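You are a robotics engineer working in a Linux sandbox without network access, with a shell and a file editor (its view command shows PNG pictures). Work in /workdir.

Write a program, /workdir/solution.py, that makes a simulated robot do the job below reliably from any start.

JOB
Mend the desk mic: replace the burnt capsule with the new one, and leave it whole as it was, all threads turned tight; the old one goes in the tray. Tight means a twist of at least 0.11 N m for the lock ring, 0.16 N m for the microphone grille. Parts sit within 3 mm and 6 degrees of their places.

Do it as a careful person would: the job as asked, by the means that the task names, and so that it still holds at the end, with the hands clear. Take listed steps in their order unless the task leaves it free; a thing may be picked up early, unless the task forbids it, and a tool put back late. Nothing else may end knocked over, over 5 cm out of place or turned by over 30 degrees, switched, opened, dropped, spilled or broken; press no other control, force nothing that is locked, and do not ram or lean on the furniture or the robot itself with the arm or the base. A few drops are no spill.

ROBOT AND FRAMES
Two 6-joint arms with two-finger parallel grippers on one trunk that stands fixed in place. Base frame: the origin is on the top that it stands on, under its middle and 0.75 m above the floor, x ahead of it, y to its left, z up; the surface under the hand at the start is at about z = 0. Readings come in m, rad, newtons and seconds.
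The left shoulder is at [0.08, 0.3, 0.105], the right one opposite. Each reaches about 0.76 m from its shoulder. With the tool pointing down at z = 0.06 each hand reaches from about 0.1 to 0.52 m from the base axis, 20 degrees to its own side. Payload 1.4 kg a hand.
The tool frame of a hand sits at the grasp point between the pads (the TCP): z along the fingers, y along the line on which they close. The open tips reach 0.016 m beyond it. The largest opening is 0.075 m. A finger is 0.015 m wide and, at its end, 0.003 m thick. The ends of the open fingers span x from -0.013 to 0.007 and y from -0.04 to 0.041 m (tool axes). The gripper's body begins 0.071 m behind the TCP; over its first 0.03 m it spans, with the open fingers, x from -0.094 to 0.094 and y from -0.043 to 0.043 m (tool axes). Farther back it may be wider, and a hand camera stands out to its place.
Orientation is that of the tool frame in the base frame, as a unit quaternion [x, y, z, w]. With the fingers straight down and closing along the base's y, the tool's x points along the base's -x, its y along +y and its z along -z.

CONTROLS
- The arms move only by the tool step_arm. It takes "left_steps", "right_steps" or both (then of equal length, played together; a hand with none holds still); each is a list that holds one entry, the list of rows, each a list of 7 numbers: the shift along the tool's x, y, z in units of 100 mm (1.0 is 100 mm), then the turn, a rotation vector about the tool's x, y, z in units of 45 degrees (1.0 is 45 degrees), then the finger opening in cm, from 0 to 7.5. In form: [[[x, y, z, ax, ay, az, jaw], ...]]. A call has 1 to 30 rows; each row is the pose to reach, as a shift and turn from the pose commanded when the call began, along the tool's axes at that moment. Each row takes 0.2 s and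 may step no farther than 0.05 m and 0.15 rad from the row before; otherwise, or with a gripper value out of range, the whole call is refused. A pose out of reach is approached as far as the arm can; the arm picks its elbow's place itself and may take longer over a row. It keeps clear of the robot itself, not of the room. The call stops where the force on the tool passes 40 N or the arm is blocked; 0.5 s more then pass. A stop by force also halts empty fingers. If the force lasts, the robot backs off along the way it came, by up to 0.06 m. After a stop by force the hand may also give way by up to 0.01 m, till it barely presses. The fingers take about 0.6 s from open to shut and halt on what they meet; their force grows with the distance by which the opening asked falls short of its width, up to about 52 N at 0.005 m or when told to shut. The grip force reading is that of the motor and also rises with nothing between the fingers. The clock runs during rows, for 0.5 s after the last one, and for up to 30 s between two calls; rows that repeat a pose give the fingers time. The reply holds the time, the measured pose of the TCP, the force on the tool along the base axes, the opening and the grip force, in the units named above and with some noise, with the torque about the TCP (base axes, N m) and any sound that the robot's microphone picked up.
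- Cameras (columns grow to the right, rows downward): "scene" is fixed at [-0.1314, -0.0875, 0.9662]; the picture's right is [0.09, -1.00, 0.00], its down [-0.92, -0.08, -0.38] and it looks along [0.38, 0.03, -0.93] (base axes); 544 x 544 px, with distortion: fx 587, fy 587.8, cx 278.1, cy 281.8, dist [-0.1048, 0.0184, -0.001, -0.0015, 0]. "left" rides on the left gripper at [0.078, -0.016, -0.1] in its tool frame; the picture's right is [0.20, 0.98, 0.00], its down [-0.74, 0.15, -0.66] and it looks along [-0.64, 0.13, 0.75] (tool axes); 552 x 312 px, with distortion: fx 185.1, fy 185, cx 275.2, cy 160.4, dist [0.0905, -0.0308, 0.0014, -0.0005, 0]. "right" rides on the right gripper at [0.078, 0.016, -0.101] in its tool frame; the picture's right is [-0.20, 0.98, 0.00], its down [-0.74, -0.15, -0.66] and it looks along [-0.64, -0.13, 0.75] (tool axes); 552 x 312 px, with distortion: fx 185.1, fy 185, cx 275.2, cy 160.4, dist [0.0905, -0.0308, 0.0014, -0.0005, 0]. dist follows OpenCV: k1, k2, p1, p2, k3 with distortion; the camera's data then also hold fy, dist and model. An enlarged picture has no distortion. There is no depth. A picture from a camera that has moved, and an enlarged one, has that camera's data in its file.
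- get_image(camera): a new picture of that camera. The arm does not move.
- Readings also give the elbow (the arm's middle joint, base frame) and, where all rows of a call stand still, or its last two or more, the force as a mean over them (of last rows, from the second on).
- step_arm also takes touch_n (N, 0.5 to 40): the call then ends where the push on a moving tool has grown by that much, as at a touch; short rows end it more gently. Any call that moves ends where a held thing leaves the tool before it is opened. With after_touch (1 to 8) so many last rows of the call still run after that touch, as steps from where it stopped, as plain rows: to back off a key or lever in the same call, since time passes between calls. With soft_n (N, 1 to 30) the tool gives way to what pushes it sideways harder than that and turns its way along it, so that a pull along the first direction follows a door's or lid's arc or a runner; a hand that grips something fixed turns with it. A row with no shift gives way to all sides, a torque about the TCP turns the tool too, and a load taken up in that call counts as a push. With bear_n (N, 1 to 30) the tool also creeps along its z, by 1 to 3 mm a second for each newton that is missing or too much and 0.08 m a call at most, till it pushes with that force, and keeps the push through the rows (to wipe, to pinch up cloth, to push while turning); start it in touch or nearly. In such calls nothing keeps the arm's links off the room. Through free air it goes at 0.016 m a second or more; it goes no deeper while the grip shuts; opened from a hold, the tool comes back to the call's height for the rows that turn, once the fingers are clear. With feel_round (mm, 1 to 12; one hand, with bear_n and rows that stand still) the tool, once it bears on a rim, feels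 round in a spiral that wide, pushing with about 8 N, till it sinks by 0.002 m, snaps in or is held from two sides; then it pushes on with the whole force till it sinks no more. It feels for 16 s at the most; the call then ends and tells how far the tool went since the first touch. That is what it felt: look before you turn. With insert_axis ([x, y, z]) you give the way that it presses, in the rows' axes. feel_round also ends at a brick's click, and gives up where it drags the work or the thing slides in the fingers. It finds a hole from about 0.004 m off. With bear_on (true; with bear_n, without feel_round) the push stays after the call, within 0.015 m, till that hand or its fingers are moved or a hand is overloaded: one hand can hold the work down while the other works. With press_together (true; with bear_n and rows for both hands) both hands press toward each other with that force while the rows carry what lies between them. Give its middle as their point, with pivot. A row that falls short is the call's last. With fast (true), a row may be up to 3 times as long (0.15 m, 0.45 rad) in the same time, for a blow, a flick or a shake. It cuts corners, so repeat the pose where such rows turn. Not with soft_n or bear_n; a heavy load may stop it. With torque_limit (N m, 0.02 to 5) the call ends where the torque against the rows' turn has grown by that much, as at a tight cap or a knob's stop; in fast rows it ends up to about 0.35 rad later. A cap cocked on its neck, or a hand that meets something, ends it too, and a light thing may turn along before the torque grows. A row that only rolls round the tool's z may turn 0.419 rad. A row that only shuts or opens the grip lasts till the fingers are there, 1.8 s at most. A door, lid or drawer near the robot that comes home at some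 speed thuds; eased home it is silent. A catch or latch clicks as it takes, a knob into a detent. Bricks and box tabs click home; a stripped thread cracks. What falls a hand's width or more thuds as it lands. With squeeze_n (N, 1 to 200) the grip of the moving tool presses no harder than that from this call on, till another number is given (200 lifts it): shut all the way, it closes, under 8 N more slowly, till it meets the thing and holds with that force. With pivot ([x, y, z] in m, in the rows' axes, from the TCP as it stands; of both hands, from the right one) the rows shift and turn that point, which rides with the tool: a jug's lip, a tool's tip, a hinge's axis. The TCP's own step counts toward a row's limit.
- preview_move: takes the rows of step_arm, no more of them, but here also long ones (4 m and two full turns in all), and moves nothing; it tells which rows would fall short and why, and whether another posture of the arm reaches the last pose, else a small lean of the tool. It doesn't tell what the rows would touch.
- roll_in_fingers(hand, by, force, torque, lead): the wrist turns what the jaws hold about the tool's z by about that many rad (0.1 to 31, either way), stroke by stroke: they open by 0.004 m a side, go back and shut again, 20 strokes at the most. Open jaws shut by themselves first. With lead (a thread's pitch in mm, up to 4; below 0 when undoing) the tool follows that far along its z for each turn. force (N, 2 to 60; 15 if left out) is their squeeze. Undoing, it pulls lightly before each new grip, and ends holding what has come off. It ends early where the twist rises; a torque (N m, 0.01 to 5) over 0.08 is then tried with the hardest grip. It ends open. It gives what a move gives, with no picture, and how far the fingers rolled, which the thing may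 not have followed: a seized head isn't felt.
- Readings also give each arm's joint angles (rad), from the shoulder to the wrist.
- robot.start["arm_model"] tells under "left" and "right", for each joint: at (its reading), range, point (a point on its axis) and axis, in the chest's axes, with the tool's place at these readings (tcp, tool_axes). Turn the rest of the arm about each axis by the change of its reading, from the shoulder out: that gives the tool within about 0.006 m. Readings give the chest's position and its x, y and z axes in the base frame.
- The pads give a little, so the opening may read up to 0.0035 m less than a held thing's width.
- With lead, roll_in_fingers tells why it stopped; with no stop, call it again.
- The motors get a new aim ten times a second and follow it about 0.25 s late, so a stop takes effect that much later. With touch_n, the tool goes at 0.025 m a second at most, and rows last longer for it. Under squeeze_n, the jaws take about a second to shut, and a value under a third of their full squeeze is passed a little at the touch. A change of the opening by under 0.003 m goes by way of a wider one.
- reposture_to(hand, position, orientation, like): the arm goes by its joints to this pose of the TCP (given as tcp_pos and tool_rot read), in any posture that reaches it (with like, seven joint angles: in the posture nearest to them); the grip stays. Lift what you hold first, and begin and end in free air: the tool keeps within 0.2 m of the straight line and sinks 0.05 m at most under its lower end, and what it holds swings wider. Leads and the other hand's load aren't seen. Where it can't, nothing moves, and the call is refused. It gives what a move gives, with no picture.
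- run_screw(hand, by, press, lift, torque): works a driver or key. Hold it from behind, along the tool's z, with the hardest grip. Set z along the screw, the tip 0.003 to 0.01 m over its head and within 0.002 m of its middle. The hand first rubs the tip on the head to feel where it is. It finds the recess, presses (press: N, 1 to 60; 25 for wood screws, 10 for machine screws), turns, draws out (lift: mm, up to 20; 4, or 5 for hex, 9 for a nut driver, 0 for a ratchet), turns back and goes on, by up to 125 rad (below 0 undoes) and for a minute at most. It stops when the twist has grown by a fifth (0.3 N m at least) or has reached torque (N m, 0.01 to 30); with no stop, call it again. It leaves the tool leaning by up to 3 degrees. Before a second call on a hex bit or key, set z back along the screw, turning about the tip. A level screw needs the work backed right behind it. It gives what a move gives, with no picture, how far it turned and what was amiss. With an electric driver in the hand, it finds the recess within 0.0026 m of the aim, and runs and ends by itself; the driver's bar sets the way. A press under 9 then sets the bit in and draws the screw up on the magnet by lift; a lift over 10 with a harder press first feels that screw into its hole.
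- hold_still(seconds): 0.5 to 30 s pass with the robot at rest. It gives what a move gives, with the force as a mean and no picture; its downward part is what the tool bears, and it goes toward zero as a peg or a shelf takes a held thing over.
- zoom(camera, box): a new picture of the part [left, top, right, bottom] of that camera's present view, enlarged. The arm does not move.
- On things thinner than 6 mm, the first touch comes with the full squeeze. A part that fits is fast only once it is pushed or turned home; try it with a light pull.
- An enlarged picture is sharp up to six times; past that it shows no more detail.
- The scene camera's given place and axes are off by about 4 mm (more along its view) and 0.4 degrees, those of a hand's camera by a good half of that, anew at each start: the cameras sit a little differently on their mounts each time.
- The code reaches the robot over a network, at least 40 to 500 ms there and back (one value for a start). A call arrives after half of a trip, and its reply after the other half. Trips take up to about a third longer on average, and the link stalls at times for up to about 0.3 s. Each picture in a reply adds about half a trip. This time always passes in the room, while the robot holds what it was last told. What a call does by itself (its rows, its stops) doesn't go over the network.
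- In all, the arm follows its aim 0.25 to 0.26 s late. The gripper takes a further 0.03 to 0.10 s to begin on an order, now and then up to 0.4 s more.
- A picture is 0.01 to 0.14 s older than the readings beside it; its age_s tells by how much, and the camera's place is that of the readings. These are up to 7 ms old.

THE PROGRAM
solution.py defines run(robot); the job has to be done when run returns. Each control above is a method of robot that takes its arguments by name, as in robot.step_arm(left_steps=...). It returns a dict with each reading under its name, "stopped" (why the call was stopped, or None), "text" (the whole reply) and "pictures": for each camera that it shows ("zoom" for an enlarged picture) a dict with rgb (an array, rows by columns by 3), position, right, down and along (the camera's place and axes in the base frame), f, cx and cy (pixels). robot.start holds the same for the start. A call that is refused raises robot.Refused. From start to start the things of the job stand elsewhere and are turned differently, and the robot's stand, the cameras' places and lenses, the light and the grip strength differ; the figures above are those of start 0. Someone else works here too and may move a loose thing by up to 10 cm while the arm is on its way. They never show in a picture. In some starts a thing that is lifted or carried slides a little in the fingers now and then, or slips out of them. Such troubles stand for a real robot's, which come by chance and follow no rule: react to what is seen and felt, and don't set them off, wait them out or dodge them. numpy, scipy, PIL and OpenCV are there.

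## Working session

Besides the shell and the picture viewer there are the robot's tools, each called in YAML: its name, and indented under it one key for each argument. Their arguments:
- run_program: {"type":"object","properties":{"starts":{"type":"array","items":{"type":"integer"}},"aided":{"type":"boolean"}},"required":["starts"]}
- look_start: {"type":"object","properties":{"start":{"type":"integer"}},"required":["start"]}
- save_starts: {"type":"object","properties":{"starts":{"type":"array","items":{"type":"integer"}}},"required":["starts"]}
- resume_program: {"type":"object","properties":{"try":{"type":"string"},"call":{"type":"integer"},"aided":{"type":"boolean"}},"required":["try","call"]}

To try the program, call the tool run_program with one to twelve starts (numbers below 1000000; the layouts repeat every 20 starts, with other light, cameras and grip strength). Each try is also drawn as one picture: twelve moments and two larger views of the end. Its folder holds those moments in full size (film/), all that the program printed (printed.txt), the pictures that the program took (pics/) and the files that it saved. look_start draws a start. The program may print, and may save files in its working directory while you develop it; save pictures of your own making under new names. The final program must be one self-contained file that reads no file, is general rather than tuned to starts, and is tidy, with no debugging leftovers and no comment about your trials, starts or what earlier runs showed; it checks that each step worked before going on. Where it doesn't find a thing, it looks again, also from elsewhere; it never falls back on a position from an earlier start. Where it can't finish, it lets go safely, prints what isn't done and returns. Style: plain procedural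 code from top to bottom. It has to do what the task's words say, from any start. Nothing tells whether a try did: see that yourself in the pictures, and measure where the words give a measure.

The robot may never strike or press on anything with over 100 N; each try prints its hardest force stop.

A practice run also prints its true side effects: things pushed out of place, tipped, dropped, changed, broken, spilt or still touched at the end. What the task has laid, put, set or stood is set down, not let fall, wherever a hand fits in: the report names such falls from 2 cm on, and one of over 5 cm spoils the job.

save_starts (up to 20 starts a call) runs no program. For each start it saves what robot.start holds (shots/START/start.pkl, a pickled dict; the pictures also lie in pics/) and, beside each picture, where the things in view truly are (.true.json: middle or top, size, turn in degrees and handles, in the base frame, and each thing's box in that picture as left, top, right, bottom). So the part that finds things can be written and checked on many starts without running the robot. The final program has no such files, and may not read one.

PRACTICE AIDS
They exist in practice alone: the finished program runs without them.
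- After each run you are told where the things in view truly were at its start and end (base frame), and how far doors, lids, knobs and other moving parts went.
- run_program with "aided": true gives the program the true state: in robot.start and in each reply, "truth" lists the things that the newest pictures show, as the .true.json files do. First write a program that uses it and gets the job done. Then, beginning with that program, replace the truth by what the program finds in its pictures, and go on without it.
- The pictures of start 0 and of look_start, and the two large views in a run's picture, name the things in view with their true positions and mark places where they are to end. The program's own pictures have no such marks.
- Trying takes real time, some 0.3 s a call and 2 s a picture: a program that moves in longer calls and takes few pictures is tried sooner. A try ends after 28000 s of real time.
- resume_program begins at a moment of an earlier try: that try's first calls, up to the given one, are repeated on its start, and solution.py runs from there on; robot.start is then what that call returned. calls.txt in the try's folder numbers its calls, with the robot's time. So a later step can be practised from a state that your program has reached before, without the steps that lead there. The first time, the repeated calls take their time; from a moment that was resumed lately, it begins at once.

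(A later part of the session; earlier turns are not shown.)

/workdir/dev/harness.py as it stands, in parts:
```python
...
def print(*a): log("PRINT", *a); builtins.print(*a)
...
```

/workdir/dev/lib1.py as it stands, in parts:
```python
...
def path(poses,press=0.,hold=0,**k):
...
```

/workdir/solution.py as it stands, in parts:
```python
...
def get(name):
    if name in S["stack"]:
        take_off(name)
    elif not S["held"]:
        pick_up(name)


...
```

run_program:
  starts: [112,113,114,115,116,117,118,119,120,121,122,123]
  aided: false

```text
start 112: the program ran to its end; ended at 803 s after 468 calls; force stops 0; side effects: none; picture: runs/029_start112/film.png
truly, at the start (base frame, m): capsule middle [0.245, -0.273, 0.023], turned -97.0 degrees; foam windscreen middle [0.231, -0.085, 0.123], turned -90.0 degrees; scrap tray top [0.231, 0.177, 0.01], turned -90.0 degrees; caps lock key middle [0.403, 0.265, 0.026], slid to -0.0 (shut 0.0, open 0.004); tab key middle [0.421, 0.27, 0.027], slid to -0.0 (shut 0.0, open 0.004); left shift key middle [0.385, 0.258, 0.026], slid to -0.0 (shut 0.0, open 0.004); tilde key middle [0.44, 0.277, 0.028], slid to -0.0 (shut 0.0, open 0.004); left control key middle [0.365, 0.265, 0.025], slid to -0.0 (shut 0.0, open 0.004); q key middle [0.424, 0.246, 0.027], slid to -0.0 (shut 0.0, open 0.004); one key middle [0.442, 0.258, 0.028], slid to -0.0 (shut 0.0, open 0.004); a key middle [0.406, 0.239, 0.026], slid to -0.0 (shut 0.0, open 0.004); system key middle [0.367, 0.241, 0.025], slid to -0.0 (shut 0.0, open 0.004); red wire middle [0.363, 0.312, 0.012]; small speaker middle [0.383, 0.312, 0.008], turned -104.0 degrees; escape key middle [0.463, 0.28, 0.029], slid to -0.0 (shut 0.0,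 open 0.004); z key middle [0.388, 0.227, 0.025], slid to -0.0 (shut 0.0, open 0.004)
truly, at the end (base frame, m): foam windscreen middle [0.229, -0.087, 0.123], turned -60.0 degrees; microphone grille middle [0.228, -0.087, 0.111], turned 146.0 degrees; burnt capsule middle [0.229, 0.171, 0.027], turned -67.0 degrees; scrap tray top [0.231, 0.177, 0.01], turned -90.0 degrees; plush toy middle [0.281, 0.578, 0.021]; jack plug middle [0.26, 0.442, 0.005], turned -91.0 degrees; patch cable middle [0.307, 0.503, 0.003]; desk mic leaflet middle [0.433, -0.197, 0.115], turned -90.0 degrees; jack plug middle [0.39, 0.503, 0.005], turned -25.0 degrees; wire connector middle [0.391, 0.548, 0.002], turned -95.0 degrees; microphone cable middle [0.391, 0.598, 0.005]; kitchen scale middle [0.32, -0.52, 0.009], turned -90.0 degrees; dock power button middle [0.502, -0.41, 0.052], slid to -0.0 (shut 0.0, open 0.002); desk mic middle [0.228, -0.087, 0.051], turned -90.0 degrees; cable strap roll middle [0.459, 0.506, 0.018], turned -39.0 degrees; jumper lead middle [0.457, 0.58, 0.019]
truly, parts that move: caps lock key slides from 0 (shut) to 4 (open) mm: -0 at the start, -0 to -0 on the way, -0 at the end; tab key slides from 0 (shut) to 4 (open) mm: -0 at the start, -0 to -0 on the way, -0 at the end; left shift key slides from 0 (shut) to 4 (open) mm: -0 at the start, -0 to -0 on the way, -0 at the end; tilde key slides from 0 (shut) to 4 (open) mm: -0 at the start, -0 to -0 on the way, -0 at the end; left control key slides from 0 (shut) to 4 (open) mm: -0 at the start, -0 to -0 on the way, -0 at the end; q key slides from 0 (shut) to 4 (open) mm: -0 at the start, -0 to -0 on the way, -0 at the end; one key slides from 0 (shut) to 4 (open) mm: -0 at the start, -0 to -0 on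 the way, -0 at the end; a key slides from 0 (shut) to 4 (open) mm: -0 at the start, -0 to -0 on the way, -0 at the end
The mic is mended.

start 113: the program ran to its end; ended at 934 s after 519 calls; force stops 0; side effects: none; picture: runs/029_start113/film.png
truly, at the start (base frame, m): capsule middle [0.241, -0.183, 0.023], turned -54.0 degrees; foam windscreen middle [0.231, -0.085, 0.123], turned -90.0 degrees; microphone grille middle [0.231, -0.085, 0.111], turned -90.0 degrees; caps lock key middle [0.403, 0.265, 0.026], slid to -0.0 (shut 0.0, open 0.004); tab key middle [0.421, 0.27, 0.027], slid to -0.0 (shut 0.0, open 0.004); left shift key middle [0.385, 0.258, 0.026], slid to -0.0 (shut 0.0, open 0.004); tilde key middle [0.44, 0.277, 0.028], slid to -0.0 (shut 0.0, open 0.004); left control key middle [0.365, 0.265, 0.025], slid to -0.0 (shut 0.0, open 0.004); q key middle [0.424, 0.246, 0.027], slid to -0.0 (shut 0.0, open 0.004); one key middle [0.442, 0.258, 0.028], slid to -0.0 (shut 0.0, open 0.004); a key middle [0.406, 0.239, 0.026], slid to -0.0 (shut 0.0, open 0.004); system key middle [0.367, 0.241, 0.025], slid to -0.0 (shut 0.0, open 0.004); escape key middle [0.463, 0.28, 0.029], slid to -0.0 (shut 0.0, open 0.004); red wire middle [0.363, 0.312, 0.012]; small speaker middle [0.383, 0.312, 0.008], turned -104.0 degrees; z key middle [0.388, 0.227, 0.025], slid to -0.0 (shut 0.0, open 0.004)
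truly, at the end (base frame, m): foam windscreen middle [0.228, -0.085, 0.123], turned -89.0 degrees; microphone grille middle [0.229, -0.086, 0.111], turned 26.0 degrees; plush toy middle [0.281, 0.578, 0.021]; patch cable middle [0.307, 0.503, 0.003]; desk mic leaflet middle [0.433, -0.197, 0.115], turned -90.0 degrees; jack plug middle [0.39, 0.503, 0.005], turned -25.0 degrees; wire connector middle [0.391, 0.548, 0.002], turned -95.0 degrees; microphone cable middle [0.391, 0.598, 0.005]; kitchen scale middle [0.32, -0.52, 0.009], turned -90.0 degrees; dock power button middle [0.502, -0.41, 0.052], slid to -0.0 (shut 0.0, open 0.002); desk mic middle [0.229, -0.086, 0.051], turned -89.0 degrees; cable strap roll middle [0.459, 0.506, 0.018], turned -39.0 degrees; jumper lead middle [0.457, 0.58, 0.019]; cream project board middle [0.251, -0.085, 0.003], turned -90.0 degrees; red wire middle [0.363, 0.312, 0.012]; barrel plug middle [0.447, 0.422, 0.005], turned -80.0 degrees
truly, parts that move: caps lock key slides from 0 (shut) to 4 (open) mm: -0 at the start, -0 to -0 on the way, -0 at the end; tab key slides from 0 (shut) to 4 (open) mm: -0 at the start, -0 to -0 on the way, -0 at the end; left shift key slides from 0 (shut) to 4 (open) mm: -0 at the start, -0 to -0 on the way, -0 at the end; tilde key slides from 0 (shut) to 4 (open) mm: -0 at the start, -0 to -0 on the way, -0 at the end; left control key slides from 0 (shut) to 4 (open) mm: -0 at the start, -0 to -0 on the way, -0 at the end; q key slides from 0 (shut) to 4 (open) mm: -0 at the start, -0 to -0 on the way, -0 at the end; one key slides from 0 (shut) to 4 (open) mm: -0 at the start, -0 to -0 on the way, -0 at the end; a key slides from 0 (shut) to 4 (open) mm: -0 at the start, -0 to -0 on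 the way, -0 at the end
Trying again, since the hand can't get to its place
The mic is mended.

start 114: the program ran to its end; ended at 864 s after 501 calls; force stops 0; side effects: none; picture: runs/029_start114/film.png
truly, at the start (base frame, m): capsule middle [0.237, -0.195, 0.023], turned 53.0 degrees; foam windscreen middle [0.231, -0.085, 0.123], turned -90.0 degrees; scrap tray top [0.231, 0.177, 0.01], turned -90.0 degrees; caps lock key middle [0.403, 0.265, 0.026], slid to -0.0 (shut 0.0, open 0.004); tab key middle [0.421, 0.27, 0.027], slid to -0.0 (shut 0.0, open 0.004); left shift key middle [0.385, 0.258, 0.026], slid to -0.0 (shut 0.0, open 0.004); tilde key middle [0.44, 0.277, 0.028], slid to -0.0 (shut 0.0, open 0.004); left control key middle [0.365, 0.265, 0.025], slid to -0.0 (shut 0.0, open 0.004); q key middle [0.424, 0.246, 0.027], slid to -0.0 (shut 0.0, open 0.004); one key middle [0.442, 0.258, 0.028], slid to -0.0 (shut 0.0, open 0.004); a key middle [0.406, 0.239, 0.026], slid to -0.0 (shut 0.0, open 0.004); escape key middle [0.463, 0.28, 0.029], slid to -0.0 (shut 0.0, open 0.004); system key middle [0.367, 0.241, 0.025], slid to -0.0 (shut 0.0, open 0.004); small speaker middle [0.383, 0.312, 0.008], turned -104.0 degrees; red wire middle [0.363, 0.312, 0.012]; z key middle [0.388, 0.227, 0.025], slid to -0.0 (shut 0.0, open 0.004)
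truly, at the end (base frame, m): foam windscreen middle [0.229, -0.088, 0.123], turned -89.0 degrees; microphone grille middle [0.229, -0.088, 0.111], turned 144.0 degrees; burnt capsule middle [0.231, 0.178, 0.027], turned -70.0 degrees; scrap tray top [0.231, 0.177, 0.01], turned -90.0 degrees; plush toy middle [0.281, 0.578, 0.021]; jack plug middle [0.26, 0.442, 0.005], turned -91.0 degrees; patch cable middle [0.307, 0.503, 0.003]; desk mic leaflet middle [0.433, -0.197, 0.115], turned -90.0 degrees; jack plug middle [0.39, 0.503, 0.005], turned -25.0 degrees; wire connector middle [0.391, 0.548, 0.002], turned -95.0 degrees; microphone cable middle [0.391, 0.598, 0.005]; kitchen scale middle [0.32, -0.52, 0.009], turned -90.0 degrees; dock power button middle [0.502, -0.41, 0.052], slid to -0.0 (shut 0.0, open 0.002); desk mic middle [0.229, -0.088, 0.051], turned -91.0 degrees; cable strap roll middle [0.459, 0.506, 0.018], turned -39.0 degrees; jumper lead middle [0.457, 0.58, 0.019]
truly, parts that move: caps lock key slides from 0 (shut) to 4 (open) mm: -0 at the start, -0 to -0 on the way, -0 at the end; tab key slides from 0 (shut) to 4 (open) mm: -0 at the start, -0 to -0 on the way, -0 at the end; left shift key slides from 0 (shut) to 4 (open) mm: -0 at the start, -0 to -0 on the way, -0 at the end; tilde key slides from 0 (shut) to 4 (open) mm: -0 at the start, -0 to -0 on the way, -0 at the end; left control key slides from 0 (shut) to 4 (open) mm: -0 at the start, -0 to -0 on the way, -0 at the end; q key slides from 0 (shut) to 4 (open) mm: -0 at the start, -0 to -0 on the way, -0 at the end; one key slides from 0 (shut) to 4 (open) mm: -0 at the start, -0 to -0 on the way, -0 at the end; a key slides from 0 (shut) to 4 (open) mm: -0 at the start,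 -0 to -0 on the way, -0 at the end
The mic is mended.

start 115: the program ran to its end; ended at 751 s after 465 calls; force stops 0; side effects: none; picture: runs/029_start115/film.png
truly, at the start (base frame, m): capsule middle [0.221, -0.2, 0.023], turned -64.0 degrees; foam windscreen middle [0.231, -0.085, 0.123], turned -90.0 degrees; scrap tray top [0.231, 0.177, 0.01], turned -90.0 degrees; caps lock key middle [0.403, 0.265, 0.026], slid to -0.0 (shut 0.0, open 0.004); tab key middle [0.421, 0.27, 0.027], slid to -0.0 (shut 0.0, open 0.004); tilde key middle [0.44, 0.277, 0.028], slid to -0.0 (shut 0.0, open 0.004); left shift key middle [0.385, 0.258, 0.026], slid to -0.0 (shut 0.0, open 0.004); left control key middle [0.365, 0.265, 0.025], slid to -0.0 (shut 0.0, open 0.004); q key middle [0.424, 0.246, 0.027], slid to -0.0 (shut 0.0, open 0.004); one key middle [0.442, 0.258, 0.028], slid to -0.0 (shut 0.0, open 0.004); a key middle [0.406, 0.239, 0.026], slid to -0.0 (shut 0.0, open 0.004); escape key middle [0.463, 0.28, 0.029], slid to -0.0 (shut 0.0, open 0.004); small speaker middle [0.383, 0.312, 0.008], turned -104.0 degrees; system key middle [0.367, 0.241, 0.025], slid to -0.0 (shut 0.0, open 0.004); red wire middle [0.363, 0.312, 0.012]; z key middle [0.388, 0.227, 0.025], slid to -0.0 (shut 0.0, open 0.004)
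truly, at the end (base frame, m): foam windscreen middle [0.23, -0.087, 0.123], turned -90.0 degrees; microphone grille middle [0.229, -0.087, 0.111], turned 145.0 degrees; burnt capsule middle [0.229, 0.169, 0.027], turned -69.0 degrees; scrap tray top [0.231, 0.177, 0.01], turned -90.0 degrees; plush toy middle [0.281, 0.578, 0.021]; patch cable middle [0.307, 0.503, 0.003]; desk mic leaflet middle [0.433, -0.197, 0.115], turned -90.0 degrees; jack plug middle [0.39, 0.503, 0.005], turned -25.0 degrees; wire connector middle [0.391, 0.548, 0.002], turned -95.0 degrees; microphone cable middle [0.391, 0.598, 0.005]; kitchen scale middle [0.32, -0.52, 0.009], turned -90.0 degrees; desk mic middle [0.229, -0.087, 0.051], turned -90.0 degrees; cable strap roll middle [0.459, 0.506, 0.018], turned -39.0 degrees; jumper lead middle [0.457, 0.58, 0.019]; red wire middle [0.363, 0.312, 0.012]; barrel plug middle [0.447, 0.422, 0.005], turned -80.0 degrees
truly, parts that move: caps lock key slides from 0 (shut) to 4 (open) mm: -0 at the start, -0 to -0 on the way, -0 at the end; tab key slides from 0 (shut) to 4 (open) mm: -0 at the start, -0 to -0 on the way, -0 at the end; tilde key slides from 0 (shut) to 4 (open) mm: -0 at the start, -0 to -0 on the way, -0 at the end; left shift key slides from 0 (shut) to 4 (open) mm: -0 at the start, -0 to -0 on the way, -0 at the end; left control key slides from 0 (shut) to 4 (open) mm: -0 at the start, -0 to -0 on the way, -0 at the end; q key slides from 0 (shut) to 4 (open) mm: -0 at the start, -0 to -0 on the way, -0 at the end; one key slides from 0 (shut) to 4 (open) mm: -0 at the start, -0 to -0 on the way, -0 at the end; a key slides from 0 (shut) to 4 (open) mm: -0 at the start, -0 to -0 on the way, -0 at the end
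The mic is mended.

start 116: the program ran to its end; ended at 756 s after 473 calls; force stops 0; side effects: none; picture: runs/029_start116/film.png
truly, at the start (base frame, m): capsule middle [0.26, -0.262, 0.023], turned -17.0 degrees; foam windscreen middle [0.231, -0.085, 0.123], turned -90.0 degrees; scrap tray top [0.231, 0.177, 0.01], turned -90.0 degrees; caps lock key middle [0.403, 0.265, 0.026], slid to -0.0 (shut 0.0, open 0.004); tab key middle [0.421, 0.27, 0.027], slid to -0.0 (shut 0.0, open 0.004); tilde key middle [0.44, 0.277, 0.028], slid to -0.0 (shut 0.0, open 0.004); left shift key middle [0.385, 0.258, 0.026], slid to -0.0 (shut 0.0, open 0.004); left control key middle [0.365, 0.265, 0.025], slid to -0.0 (shut 0.0, open 0.004); q key middle [0.424, 0.246, 0.027], slid to -0.0 (shut 0.0, open 0.004); one key middle [0.442, 0.258, 0.028], slid to -0.0 (shut 0.0, open 0.004); a key middle [0.406, 0.239, 0.026], slid to -0.0 (shut 0.0, open 0.004); escape key middle [0.463, 0.28, 0.029], slid to -0.0 (shut 0.0, open 0.004); system key middle [0.367, 0.241, 0.025], slid to -0.0 (shut 0.0, open 0.004); small speaker middle [0.383, 0.312, 0.008], turned -104.0 degrees; red wire middle [0.363, 0.312, 0.012]; z key middle [0.388, 0.227, 0.025], slid to -0.0 (shut 0.0, open 0.004)
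truly, at the end (base frame, m): foam windscreen middle [0.228, -0.087, 0.123], turned -89.0 degrees; microphone grille middle [0.228, -0.087, 0.111], turned 148.0 degrees; burnt capsule middle [0.232, 0.178, 0.027], turned -70.0 degrees; scrap tray top [0.231, 0.177, 0.01], turned -90.0 degrees; plush toy middle [0.281, 0.578, 0.021]; patch cable middle [0.307, 0.503, 0.003]; desk mic leaflet middle [0.433, -0.197, 0.115], turned -90.0 degrees; jack plug middle [0.39, 0.503, 0.005], turned -25.0 degrees; wire connector middle [0.391, 0.548, 0.002], turned -95.0 degrees; microphone cable middle [0.391, 0.598, 0.005]; kitchen scale middle [0.32, -0.52, 0.009], turned -90.0 degrees; desk mic middle [0.228, -0.087, 0.051], turned -90.0 degrees; cable strap roll middle [0.459, 0.506, 0.018], turned -39.0 degrees; jumper lead middle [0.457, 0.58, 0.019]; red wire middle [0.363, 0.312, 0.012]; barrel plug middle [0.447, 0.422, 0.005], turned -80.0 degrees
truly, parts that move: caps lock key slides from 0 (shut) to 4 (open) mm: -0 at the start, -0 to -0 on the way, -0 at the end; tab key slides from 0 (shut) to 4 (open) mm: -0 at the start, -0 to -0 on the way, -0 at the end; tilde key slides from 0 (shut) to 4 (open) mm: -0 at the start, -0 to -0 on the way, -0 at the end; left shift key slides from 0 (shut) to 4 (open) mm: -0 at the start, -0 to -0 on the way, -0 at the end; left control key slides from 0 (shut) to 4 (open) mm: -0 at the start, -0 to -0 on the way, -0 at the end; q key slides from 0 (shut) to 4 (open) mm: -0 at the start, -0 to -0 on the way, -0 at the end; one key slides from 0 (shut) to 4 (open) mm: -0 at the start, -0 to -0 on the way, -0 at the end; a key slides from 0 (shut) to 4 (open) mm: -0 at the start, -0 to -0 on the way, -0 at the end
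The mic is mended.

start 117: the program ran to its end; ended at 878 s after 500 calls; force stops 0; side effects: none; picture: runs/029_start117/film.png
truly, at the start (base frame, m): capsule middle [0.261, -0.335, 0.023], turned -91.0 degrees; foam windscreen middle [0.231, -0.185, 0.123], turned -90.0 degrees; microphone grille middle [0.231, -0.185, 0.111], turned -90.0 degrees; scrap tray top [0.231, 0.077, 0.01], turned -90.0 degrees; desk mic middle [0.231, -0.185, 0.051], turned -90.0 degrees; barrel plug middle [0.447, 0.322, 0.005], turned -80.0 degrees; speaker lead middle [0.425, 0.235, 0.002]; wooden plug middle [0.415, 0.225, 0.003], turned -90.0 degrees; small speaker middle [0.383, 0.212, 0.008], turned -104.0 degrees; red wire middle [0.363, 0.212, 0.012]; cream project board middle [0.251, -0.185, 0.003], turned -90.0 degrees; adapter cord middle [0.475, 0.253, 0.01]; desk mic leaflet middle [0.433, -0.297, 0.115], turned -90.0 degrees; tilde key middle [0.44, 0.177, 0.028], slid to -0.0 (shut 0.0, open 0.004); tab key middle [0.421, 0.17, 0.027], slid to -0.0 (shut 0.0, open 0.004); caps lock key middle [0.403, 0.165, 0.026], slid to -0.0 (shut 0.0, open 0.004)
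truly, at the end (base frame, m): foam windscreen middle [0.232, -0.186, 0.123], turned -96.0 degrees; microphone grille middle [0.231, -0.186, 0.111], turned -130.0 degrees; burnt capsule middle [0.226, 0.069, 0.027], turned -55.0 degrees; scrap tray top [0.231, 0.077, 0.01], turned -90.0 degrees; plush toy middle [0.281, 0.478, 0.021]; mute box lead middle [0.343, 0.617, 0.066]; desk mic leaflet middle [0.433, -0.297, 0.115], turned -90.0 degrees; desk mic middle [0.231, -0.186, 0.051], turned -89.0 degrees; patch cable middle [0.307, 0.403, 0.003]; white test notes sheet middle [0.296, 0.696, 0.052], its own corners [[0.19, 0.768, 0.056], [0.264, 0.574, 0.028], [0.403, 0.626, 0.036], [0.327, 0.816, 0.086]], 100% lying open; cream project board middle [0.251, -0.185, 0.003], turned -90.0 degrees; microphone cable middle [0.391, 0.498, 0.005]; wire connector middle [0.391, 0.448, 0.002], turned -95.0 degrees; red tin lid middle [0.304, 0.717, 0.02], turned -72.0 degrees; white wiring sheet middle [0.32, 0.738, 0.064], its own corners [[0.213, 0.808, 0.07], [0.29, 0.618, 0.03], [0.427, 0.67, 0.048], [0.349, 0.859, 0.096]], 100% lying open; jack plug middle [0.39, 0.403, 0.005], turned -25.0 degrees
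truly, parts that move: tilde key slides from 0 (shut) to 4 (open) mm: -0 at the start, -0 to -0 on the way, -0 at the end; tab key slides from 0 (shut) to 4 (open) mm: -0 at the start, -0 to -0 on the way, -0 at the end; caps lock key slides from 0 (shut) to 4 (open) mm: -0 at the start, -0 to -0 on the way, -0 at the end; right control key slides from 0 (shut) to 4 (open) mm: -0 at the start, -0 to -0 on the way, -0 at the end; menu key slides from 0 (shut) to 4 (open) mm: -0 at the start, -0 to -0 on the way, -0 at the end; right shift key slides from 0 (shut) to 4 (open) mm: -0 at the start, -0 to -0 on the way, -0 at the end; enter key slides from 0 (shut) to 4 (open) mm: -0 at the start, -0 to -0 on the way, -0 at the end; function key slides from 0 (shut) to 4 (open) mm: -0 at the start, -0 to -0 on the way, -0 at the end
The mic is mended.

start 118: the program ran to its end; ended at 814 s after 456 calls; force stops 0; side effects: none; picture: runs/029_start118/film.png
truly, at the start (base frame, m): capsule middle [0.278, -0.308, 0.023], turned 120.0 degrees; foam windscreen middle [0.231, -0.085, 0.123], turned -90.0 degrees; microphone grille middle [0.231, -0.085, 0.111], turned -90.0 degrees; scrap tray top [0.231, 0.177, 0.01], turned -90.0 degrees; caps lock key middle [0.403, 0.265, 0.026], slid to -0.0 (shut 0.0, open 0.004); tab key middle [0.421, 0.27, 0.027], slid to -0.0 (shut 0.0, open 0.004); left shift key middle [0.385, 0.258, 0.026], slid to -0.0 (shut 0.0, open 0.004); tilde key middle [0.44, 0.277, 0.028], slid to -0.0 (shut 0.0, open 0.004); left control key middle [0.365, 0.265, 0.025], slid to -0.0 (shut 0.0, open 0.004); q key middle [0.424, 0.246, 0.027], slid to -0.0 (shut 0.0, open 0.004); one key middle [0.442, 0.258, 0.028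], slid to -0.0 (shut 0.0, open 0.004); a key middle [0.406, 0.239, 0.026], slid to -0.0 (shut 0.0, open 0.004); escape key middle [0.463, 0.28, 0.029], slid to -0.0 (shut 0.0, open 0.004); system key middle [0.367, 0.241, 0.025], slid to -0.0 (shut 0.0, open 0.004); small speaker middle [0.383, 0.312, 0.008], turned -104.0 degrees; red wire middle [0.363, 0.312, 0.012]
truly, at the end (base frame, m): foam windscreen middle [0.229, -0.087, 0.123], turned -90.0 degrees; microphone grille middle [0.228, -0.087, 0.111], turned 146.0 degrees; burnt capsule middle [0.231, 0.174, 0.027], turned -68.0 degrees; scrap tray top [0.231, 0.177, 0.01], turned -90.0 degrees; plush toy middle [0.281, 0.578, 0.021]; jack plug middle [0.26, 0.442, 0.005], turned -91.0 degrees; patch cable middle [0.307, 0.503, 0.003]; desk mic leaflet middle [0.433, -0.197, 0.115], turned -90.0 degrees; jack plug middle [0.39, 0.503, 0.005], turned -25.0 degrees; wire connector middle [0.391, 0.548, 0.002], turned -95.0 degrees; microphone cable middle [0.391, 0.598, 0.005]; kitchen scale middle [0.32, -0.52, 0.009], turned -90.0 degrees; dock power button middle [0.502, -0.41, 0.052], slid to -0.0 (shut 0.0, open 0.002); desk mic middle [0.228, -0.087, 0.051], turned -91.0 degrees; cable strap roll middle [0.459, 0.506, 0.018], turned -39.0 degrees; jumper lead middle [0.457, 0.58, 0.019]
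truly, parts that move: caps lock key slides from 0 (shut) to 4 (open) mm: -0 at the start, -0 to -0 on the way, -0 at the end; tab key slides from 0 (shut) to 4 (open) mm: -0 at the start, -0 to -0 on the way, -0 at the end; left shift key slides from 0 (shut) to 4 (open) mm: -0 at the start, -0 to -0 on the way, -0 at the end; tilde key slides from 0 (shut) to 4 (open) mm: -0 at the start, -0 to -0 on the way, -0 at the end; left control key slides from 0 (shut) to 4 (open) mm: -0 at the start, -0 to -0 on the way, -0 at the end; q key slides from 0 (shut) to 4 (open) mm: -0 at the start, -0 to -0 on the way, -0 at the end; one key slides from 0 (shut) to 4 (open) mm: -0 at the start, -0 to -0 on the way, -0 at the end; a key slides from 0 (shut) to 4 (open) mm: -0 at the start, -0 to -0 on the way, -0 at the end
The mic is mended.

start 119: the program ran to its end; ended at 755 s after 484 calls; force stops 0; side effects: none; picture: runs/029_start119/film.png
truly, at the start (base frame, m): capsule middle [0.203, -0.218, 0.023], turned 103.0 degrees; foam windscreen middle [0.231, -0.135, 0.123], turned -90.0 degrees; microphone grille middle [0.231, -0.135, 0.111], turned -90.0 degrees; scrap tray top [0.231, 0.127, 0.01], turned -90.0 degrees; small speaker middle [0.383, 0.262, 0.008], turned -104.0 degrees; red wire middle [0.363, 0.262, 0.012]; wooden plug middle [0.415, 0.275, 0.003], turned -90.0 degrees; tab key middle [0.421, 0.22, 0.027], slid to -0.0 (shut 0.0, open 0.004); tilde key middle [0.44, 0.227, 0.028], slid to -0.0 (shut 0.0, open 0.004); caps lock key middle [0.403, 0.215, 0.026], slid to -0.0 (shut 0.0, open 0.004); speaker lead middle [0.425, 0.285, 0.002]; left control key middle [0.365, 0.215, 0.025], slid to -0.0 (shut 0.0,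 open 0.004); left shift key middle [0.385, 0.208, 0.026], slid to -0.0 (shut 0.0, open 0.004); escape key middle [0.463, 0.23, 0.029], slid to -0.0 (shut 0.0, open 0.004); one key middle [0.442, 0.208, 0.028], slid to -0.0 (shut 0.0, open 0.004); desk mic leaflet middle [0.433, -0.247, 0.115], turned -90.0 degrees
truly, at the end (base frame, m): foam windscreen middle [0.229, -0.136, 0.123], turned -90.0 degrees; microphone grille middle [0.229, -0.137, 0.111], turned 30.0 degrees; burnt capsule middle [0.231, 0.121, 0.027], turned -61.0 degrees; scrap tray top [0.231, 0.127, 0.01], turned -90.0 degrees; plush toy middle [0.281, 0.528, 0.021]; patch cable middle [0.307, 0.453, 0.003]; desk mic leaflet middle [0.433, -0.247, 0.115], turned -90.0 degrees; jack plug middle [0.26, 0.392, 0.005], turned -91.0 degrees; mute box lead middle [0.343, 0.667, 0.066]; wire connector middle [0.391, 0.498, 0.002], turned -95.0 degrees; microphone cable middle [0.391, 0.548, 0.005]; jack plug middle [0.39, 0.453, 0.005], turned -25.0 degrees; desk mic middle [0.229, -0.137, 0.051], turned -88.0 degrees; cream project board middle [0.251, -0.135, 0.003], turned -90.0 degrees; white test notes sheet middle [0.296, 0.746, 0.052], its own corners [[0.19, 0.818, 0.056], [0.264, 0.624, 0.028], [0.403, 0.676, 0.036], [0.327, 0.866, 0.086]], 100% lying open; jumper lead middle [0.457, 0.53, 0.019]
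truly, parts that move: tab key slides from 0 (shut) to 4 (open) mm: -0 at the start, -0 to -0 on the way, -0 at the end; tilde key slides from 0 (shut) to 4 (open) mm: -0 at the start, -0 to -0 on the way, -0 at the end; caps lock key slides from 0 (shut) to 4 (open) mm: -0 at the start, -0 to -0 on the way, -0 at the end; left control key slides from 0 (shut) to 4 (open) mm: -0 at the start, -0 to -0 on the way, -0 at the end; left shift key slides from 0 (shut) to 4 (open) mm: -0 at the start, -0 to -0 on the way, -0 at the end; escape key slides from 0 (shut) to 4 (open) mm: -0 at the start, -0 to -0 on the way, -0 at the end; one key slides from 0 (shut) to 4 (open) mm: -0 at the start, -0 to -0 on the way, -0 at the end; right control key slides from 0 (shut) to 4 (open) mm: -0 at the start, -0 to -0 on the way, -0 at the end
The mic is mended.

start 120: the program ran to its end; ended at 872 s after 482 calls; force stops 0; side effects: none; picture: runs/029_start120/film.png
truly, at the start (base frame, m): capsule middle [0.267, -0.239, 0.023], turned 43.0 degrees; foam windscreen middle [0.231, -0.085, 0.123], turned -90.0 degrees; scrap tray top [0.231, 0.177, 0.01], turned -90.0 degrees; caps lock key middle [0.403, 0.265, 0.026], slid to -0.0 (shut 0.0, open 0.004); tab key middle [0.421, 0.27, 0.027], slid to -0.0 (shut 0.0, open 0.004); left shift key middle [0.385, 0.258, 0.026], slid to -0.0 (shut 0.0, open 0.004); tilde key middle [0.44, 0.277, 0.028], slid to -0.0 (shut 0.0, open 0.004); left control key middle [0.365, 0.265, 0.025], slid to -0.0 (shut 0.0, open 0.004); q key middle [0.424, 0.246, 0.027], slid to -0.0 (shut 0.0, open 0.004); one key middle [0.442, 0.258, 0.028], slid to -0.0 (shut 0.0, open 0.004); a key middle [0.406, 0.239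, 0.026], slid to -0.0 (shut 0.0, open 0.004); escape key middle [0.463, 0.28, 0.029], slid to -0.0 (shut 0.0, open 0.004); system key middle [0.367, 0.241, 0.025], slid to -0.0 (shut 0.0, open 0.004); small speaker middle [0.383, 0.312, 0.008], turned -104.0 degrees; red wire middle [0.363, 0.312, 0.012]; z key middle [0.388, 0.227, 0.025], slid to -0.0 (shut 0.0, open 0.004)
truly, at the end (base frame, m): foam windscreen middle [0.23, -0.088, 0.123], turned -91.0 degrees; burnt capsule middle [0.228, 0.171, 0.027], turned -68.0 degrees; scrap tray top [0.231, 0.176, 0.01], turned -90.0 degrees; plush toy middle [0.281, 0.578, 0.021]; jack plug middle [0.26, 0.442, 0.005], turned -91.0 degrees; patch cable middle [0.307, 0.503, 0.003]; desk mic leaflet middle [0.433, -0.197, 0.115], turned -90.0 degrees; jack plug middle [0.39, 0.503, 0.005], turned -25.0 degrees; wire connector middle [0.391, 0.548, 0.002], turned -95.0 degrees; microphone cable middle [0.391, 0.598, 0.005]; dock power button middle [0.502, -0.41, 0.052], slid to -0.0 (shut 0.0, open 0.002); kitchen scale middle [0.32, -0.52, 0.009], turned -90.0 degrees; cable strap roll middle [0.459, 0.506, 0.018], turned -39.0 degrees; desk mic middle [0.23, -0.089, 0.051], turned -90.0 degrees; jumper lead middle [0.457, 0.58, 0.019]; red wire middle [0.363, 0.312, 0.012]
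truly, parts that move: caps lock key slides from 0 (shut) to 4 (open) mm: -0 at the start, -0 to -0 on the way, -0 at the end; tab key slides from 0 (shut) to 4 (open) mm: -0 at the start, -0 to -0 on the way, -0 at the end; left shift key slides from 0 (shut) to 4 (open) mm: -0 at the start, -0 to -0 on the way, -0 at the end; tilde key slides from 0 (shut) to 4 (open) mm: -0 at the start, -0 to -0 on the way, -0 at the end; left control key slides from 0 (shut) to 4 (open) mm: -0 at the start, -0 to -0 on the way, -0 at the end; q key slides from 0 (shut) to 4 (open) mm: -0 at the start, -0 to -0 on the way, -0 at the end; one key slides from 0 (shut) to 4 (open) mm: -0 at the start, -0 to -0 on the way, -0 at the end; a key slides from 0 (shut) to 4 (open) mm: -0 at the start, -0 to -0 on the way, -0 at the end
The mic is mended.

start 121: the program ran to its end; ended at 933 s after 505 calls; force stops 0; side effects: none; picture: runs/029_start121/film.png
truly, at the start (base frame, m): capsule middle [0.184, -0.205, 0.023], turned 120.0 degrees; foam windscreen middle [0.231, -0.085, 0.123], turned -90.0 degrees; microphone grille middle [0.231, -0.085, 0.111], turned -90.0 degrees; scrap tray top [0.231, 0.177, 0.01], turned -90.0 degrees; caps lock key middle [0.403, 0.265, 0.026], slid to -0.0 (shut 0.0, open 0.004); tab key middle [0.421, 0.27, 0.027], slid to -0.0 (shut 0.0, open 0.004); left shift key middle [0.385, 0.258, 0.026], slid to -0.0 (shut 0.0, open 0.004); tilde key middle [0.44, 0.277, 0.028], slid to -0.0 (shut 0.0, open 0.004); left control key middle [0.365, 0.265, 0.025], slid to -0.0 (shut 0.0, open 0.004); q key middle [0.424, 0.246, 0.027], slid to -0.0 (shut 0.0, open 0.004); one key middle [0.442, 0.258, 0.028], slid to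 -0.0 (shut 0.0, open 0.004); a key middle [0.406, 0.239, 0.026], slid to -0.0 (shut 0.0, open 0.004); escape key middle [0.463, 0.28, 0.029], slid to -0.0 (shut 0.0, open 0.004); system key middle [0.367, 0.241, 0.025], slid to -0.0 (shut 0.0, open 0.004); small speaker middle [0.383, 0.312, 0.008], turned -104.0 degrees; red wire middle [0.363, 0.312, 0.012]
truly, at the end (base frame, m): foam windscreen middle [0.228, -0.09, 0.123], turned -102.0 degrees; microphone grille middle [0.227, -0.09, 0.111], turned 148.0 degrees; burnt capsule middle [0.23, 0.172, 0.027], turned -70.0 degrees; scrap tray top [0.231, 0.176, 0.01], turned -90.0 degrees; plush toy middle [0.281, 0.578, 0.021]; patch cable middle [0.307, 0.503, 0.003]; desk mic leaflet middle [0.433, -0.197, 0.115], turned -90.0 degrees; jack plug middle [0.39, 0.503, 0.005], turned -25.0 degrees; wire connector middle [0.391, 0.548, 0.002], turned -95.0 degrees; microphone cable middle [0.391, 0.598, 0.005]; kitchen scale middle [0.32, -0.52, 0.009], turned -90.0 degrees; desk mic middle [0.227, -0.09, 0.051], turned -94.0 degrees; cable strap roll middle [0.459, 0.506, 0.018], turned -39.0 degrees; jumper lead middle [0.457, 0.58, 0.019]; red wire middle [0.363, 0.312, 0.012]; barrel plug middle [0.447, 0.422, 0.005], turned -80.0 degrees
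truly, parts that move: caps lock key slides from 0 (shut) to 4 (open) mm: -0 at the start, -0 to -0 on the way, -0 at the end; tab key slides from 0 (shut) to 4 (open) mm: -0 at the start, -0 to -0 on the way, -0 at the end; left shift key slides from 0 (shut) to 4 (open) mm: -0 at the start, -0 to -0 on the way, -0 at the end; tilde key slides from 0 (shut) to 4 (open) mm: -0 at the start, -0 to -0 on the way, -0 at the end; left control key slides from 0 (shut) to 4 (open) mm: -0 at the start, -0 to -0 on the way, -0 at the end; q key slides from 0 (shut) to 4 (open) mm: -0 at the start, -0 to -0 on the way, -0 at the end; one key slides from 0 (shut) to 4 (open) mm: -0 at the start, -0 to -0 on the way, -0 at the end; a key slides from 0 (shut) to 4 (open) mm: -0 at the start, -0 to -0 on the way, -0 at the end
Trying again, since the lock ring is not where it was
The mic is mended.

start 122: the program ran to its end; ended at 946 s after 490 calls; force stops 0; side effects: none; picture: runs/029_start122/film.png
truly, at the start (base frame, m): capsule middle [0.303, -0.329, 0.023], turned 112.0 degrees; foam windscreen middle [0.231, -0.135, 0.123], turned -90.0 degrees; microphone grille middle [0.231, -0.135, 0.111], turned -90.0 degrees; scrap tray top [0.231, 0.127, 0.01], turned -90.0 degrees; small speaker middle [0.383, 0.262, 0.008], turned -104.0 degrees; red wire middle [0.363, 0.262, 0.012]; wooden plug middle [0.415, 0.275, 0.003], turned -90.0 degrees; tab key middle [0.421, 0.22, 0.027], slid to -0.0 (shut 0.0, open 0.004); tilde key middle [0.44, 0.227, 0.028], slid to -0.0 (shut 0.0, open 0.004); speaker lead middle [0.425, 0.285, 0.002]; caps lock key middle [0.403, 0.215, 0.026], slid to -0.0 (shut 0.0, open 0.004); left control key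 middle [0.365, 0.215, 0.025], slid to -0.0 (shut 0.0, open 0.004); left shift key middle [0.385, 0.208, 0.026], slid to -0.0 (shut 0.0, open 0.004); escape key middle [0.463, 0.23, 0.029], slid to -0.0 (shut 0.0, open 0.004); one key middle [0.442, 0.208, 0.028], slid to -0.0 (shut 0.0, open 0.004); adapter cord middle [0.475, 0.303, 0.01]
truly, at the end (base frame, m): foam windscreen middle [0.229, -0.139, 0.123], turned -89.0 degrees; microphone grille middle [0.229, -0.139, 0.111], turned 136.0 degrees; burnt capsule middle [0.228, 0.117, 0.027], turned -61.0 degrees; scrap tray top [0.231, 0.127, 0.01], turned -90.0 degrees; plush toy middle [0.281, 0.528, 0.021]; mute button middle [0.246, 0.615, 0.031], slid to -0.0 (shut 0.0, open 0.003); mute box middle [0.251, 0.624, 0.014], turned -74.0 degrees; patch cable middle [0.307, 0.453, 0.003]; desk mic leaflet middle [0.433, -0.247, 0.115], turned -90.0 degrees; jack plug middle [0.26, 0.392, 0.005], turned -91.0 degrees; mute box lead middle [0.343, 0.667, 0.066]; microphone cable middle [0.391, 0.548, 0.005]; desk mic middle [0.229, -0.139, 0.051], turned -91.0 degrees; wire connector middle [0.391, 0.498, 0.002], turned -95.0 degrees; jack plug middle [0.39, 0.453, 0.005], turned -25.0 degrees; cream project board middle [0.251, -0.135, 0.003], turned -90.0 degrees
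truly, parts that move: tab key slides from 0 (shut) to 4 (open) mm: -0 at the start, -0 to -0 on the way, -0 at the end; tilde key slides from 0 (shut) to 4 (open) mm: -0 at the start, -0 to -0 on the way, -0 at the end; caps lock key slides from 0 (shut) to 4 (open) mm: -0 at the start, -0 to -0 on the way, -0 at the end; left control key slides from 0 (shut) to 4 (open) mm: -0 at the start, -0 to -0 on the way, -0 at the end; left shift key slides from 0 (shut) to 4 (open) mm: -0 at the start, -0 to -0 on the way, -0 at the end; escape key slides from 0 (shut) to 4 (open) mm: -0 at the start, -0 to -0 on the way, -0 at the end; one key slides from 0 (shut) to 4 (open) mm: -0 at the start, -0 to -0 on the way, -0 at the end; mute button slides from 0 (shut) to 3 (open) mm: -0 at the start, -0 to -0 on the way, -0 at the end
The mic is mended.

start 123: the program ran to its end; ended at 857 s after 488 calls; force stops 0; side effects: none; picture: runs/029_start123/film.png
truly, at the start (base frame, m): capsule middle [0.227, -0.236, 0.023], turned 67.0 degrees; foam windscreen middle [0.231, -0.085, 0.123], turned -90.0 degrees; microphone grille middle [0.231, -0.085, 0.111], turned -90.0 degrees; caps lock key middle [0.403, 0.265, 0.026], slid to -0.0 (shut 0.0, open 0.004); tab key middle [0.421, 0.27, 0.027], slid to -0.0 (shut 0.0, open 0.004); left shift key middle [0.385, 0.258, 0.026], slid to -0.0 (shut 0.0, open 0.004); tilde key middle [0.44, 0.277, 0.028], slid to -0.0 (shut 0.0, open 0.004); left control key middle [0.365, 0.265, 0.025], slid to -0.0 (shut 0.0, open 0.004); q key middle [0.424, 0.246, 0.027], slid to -0.0 (shut 0.0, open 0.004); one key middle [0.442, 0.258, 0.028], slid to -0.0 (shut 0.0, open 0.004); a key middle [0.406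, 0.239, 0.026], slid to -0.0 (shut 0.0, open 0.004); escape key middle [0.463, 0.28, 0.029], slid to -0.0 (shut 0.0, open 0.004); small speaker middle [0.383, 0.312, 0.008], turned -104.0 degrees; system key middle [0.367, 0.241, 0.025], slid to -0.0 (shut 0.0, open 0.004); red wire middle [0.363, 0.312, 0.012]; z key middle [0.388, 0.227, 0.025], slid to -0.0 (shut 0.0, open 0.004)
truly, at the end (base frame, m): foam windscreen middle [0.229, -0.09, 0.123], turned -30.0 degrees; microphone grille middle [0.229, -0.09, 0.111], turned 146.0 degrees; plush toy middle [0.281, 0.578, 0.021]; jack plug middle [0.26, 0.442, 0.005], turned -91.0 degrees; patch cable middle [0.307, 0.503, 0.003]; desk mic leaflet middle [0.433, -0.197, 0.115], turned -90.0 degrees; jack plug middle [0.39, 0.503, 0.005], turned -25.0 degrees; wire connector middle [0.391, 0.548, 0.002], turned -95.0 degrees; microphone cable middle [0.391, 0.598, 0.005]; dock power button middle [0.502, -0.41, 0.052], slid to -0.0 (shut 0.0, open 0.002); kitchen scale middle [0.32, -0.52, 0.009], turned -90.0 degrees; cable strap roll middle [0.459, 0.506, 0.018], turned -39.0 degrees; desk mic middle [0.229, -0.09, 0.051], turned -90.0 degrees; jumper lead middle [0.457, 0.58, 0.019]; red wire middle [0.363, 0.312, 0.012]; barrel plug middle [0.447, 0.422, 0.005], turned -80.0 degrees
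truly, parts that move: caps lock key slides from 0 (shut) to 4 (open) mm: -0 at the start, -0 to -0 on the way, -0 at the end; tab key slides from 0 (shut) to 4 (open) mm: -0 at the start, -0 to -0 on the way, -0 at the end; left shift key slides from 0 (shut) to 4 (open) mm: -0 at the start, -0 to -0 on the way, -0 at the end; tilde key slides from 0 (shut) to 4 (open) mm: -0 at the start, -0 to -0 on the way, -0 at the end; left control key slides from 0 (shut) to 4 (open) mm: -0 at the start, -0 to -0 on the way, -0 at the end; q key slides from 0 (shut) to 4 (open) mm: -0 at the start, -0 to -0 on the way, -0 at the end; one key slides from 0 (shut) to 4 (open) mm: -0 at the start, -0 to -0 on the way, -0 at the end; a key slides from 0 (shut) to 4 (open) mm: -0 at the start, -0 to -0 on the way, -0 at the end
The mic is mended.
```

```bash
cd /workdir && cmp solution.py runs/029_start123/solution.py && echo same && cat > dev/ver.py <<'E'
import sys,glob,os
from PIL import Image, ImageDraw
run=sys.argv[1]; starts=sys.argv[2:]
W=Image.new('RGB',(276*5,156*len(starts)))
for r,s in enumerate(starts):
    d='runs/%s_start%s'%(run,s)
    L=[l.split() for l in open(d+'/calls.txt')]
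    shots=[l for l in L if l[3]!='step_arm']
    files=[f for f in sorted(glob.glob(d+'/pics/*.png')) if not os.path.basename(f).startswith('000')]
    assert len(files)==len(shots),(len(files),len(shots))
    pic={int(l[0]):f for l,f in zip(shots,files)}; kind={int(l[0]):l[3] for l in L}; t={int(l[0]):float(l[1]) for l in L}
    pairs=[n for n in pic if kind[n]=='zoom' and kind.get(n-1)=='zoom' and kind.get(n+2)=='step_arm']
    homes=pairs
    first=pairs[0]
    tray=max(n for n in pic if kind[n]=='get_image' and n<first and 'right' in pic[n])
    home=[n for n in pairs if kind.get(n+3)!=None and (t[n+1]-t[n]<1.75 and kind[n+2]=='step_arm')]
    print(s,'tray',tray,'home',home)
    for c,n in enumerate([tray]+home[:4]):
        im=Image.open(pic[n]).convert('RGB').resize((276,156)); ImageDraw.Draw(im).text((2,2),'%s #%d'%(s,n),fill='yellow'); W.paste(im,(276*c,156*r))
W.save('dev/t.png')
E
python3 dev/ver.py 029 112 113 114 115 116 117 118 119 120 121 122 123
```

```text
same
112 tray 221 home [249, 330, 360, 432, 465]
113 tray 259 home [286, 383, 409, 484, 516]
114 tray 228 home [257, 369, 396, 469, 498]
115 tray 224 home [252, 328, 356, 431, 462]
116 tray 229 home [258, 336, 364, 438, 470]
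117 tray 237 home [264, 347, 375, 465, 497]
118 tray 223 home [250, 326, 353, 421, 453]
119 tray 228 home [254, 342, 368, 449, 481]
120 tray 230 home [260, 346, 372, 446, 479]
121 tray 236 home [264, 365, 392, 471, 502]
122 tray 233 home [259, 340, 374, 456, 487]
123 tray 239 home [271, 354, 383, 453, 485]
```

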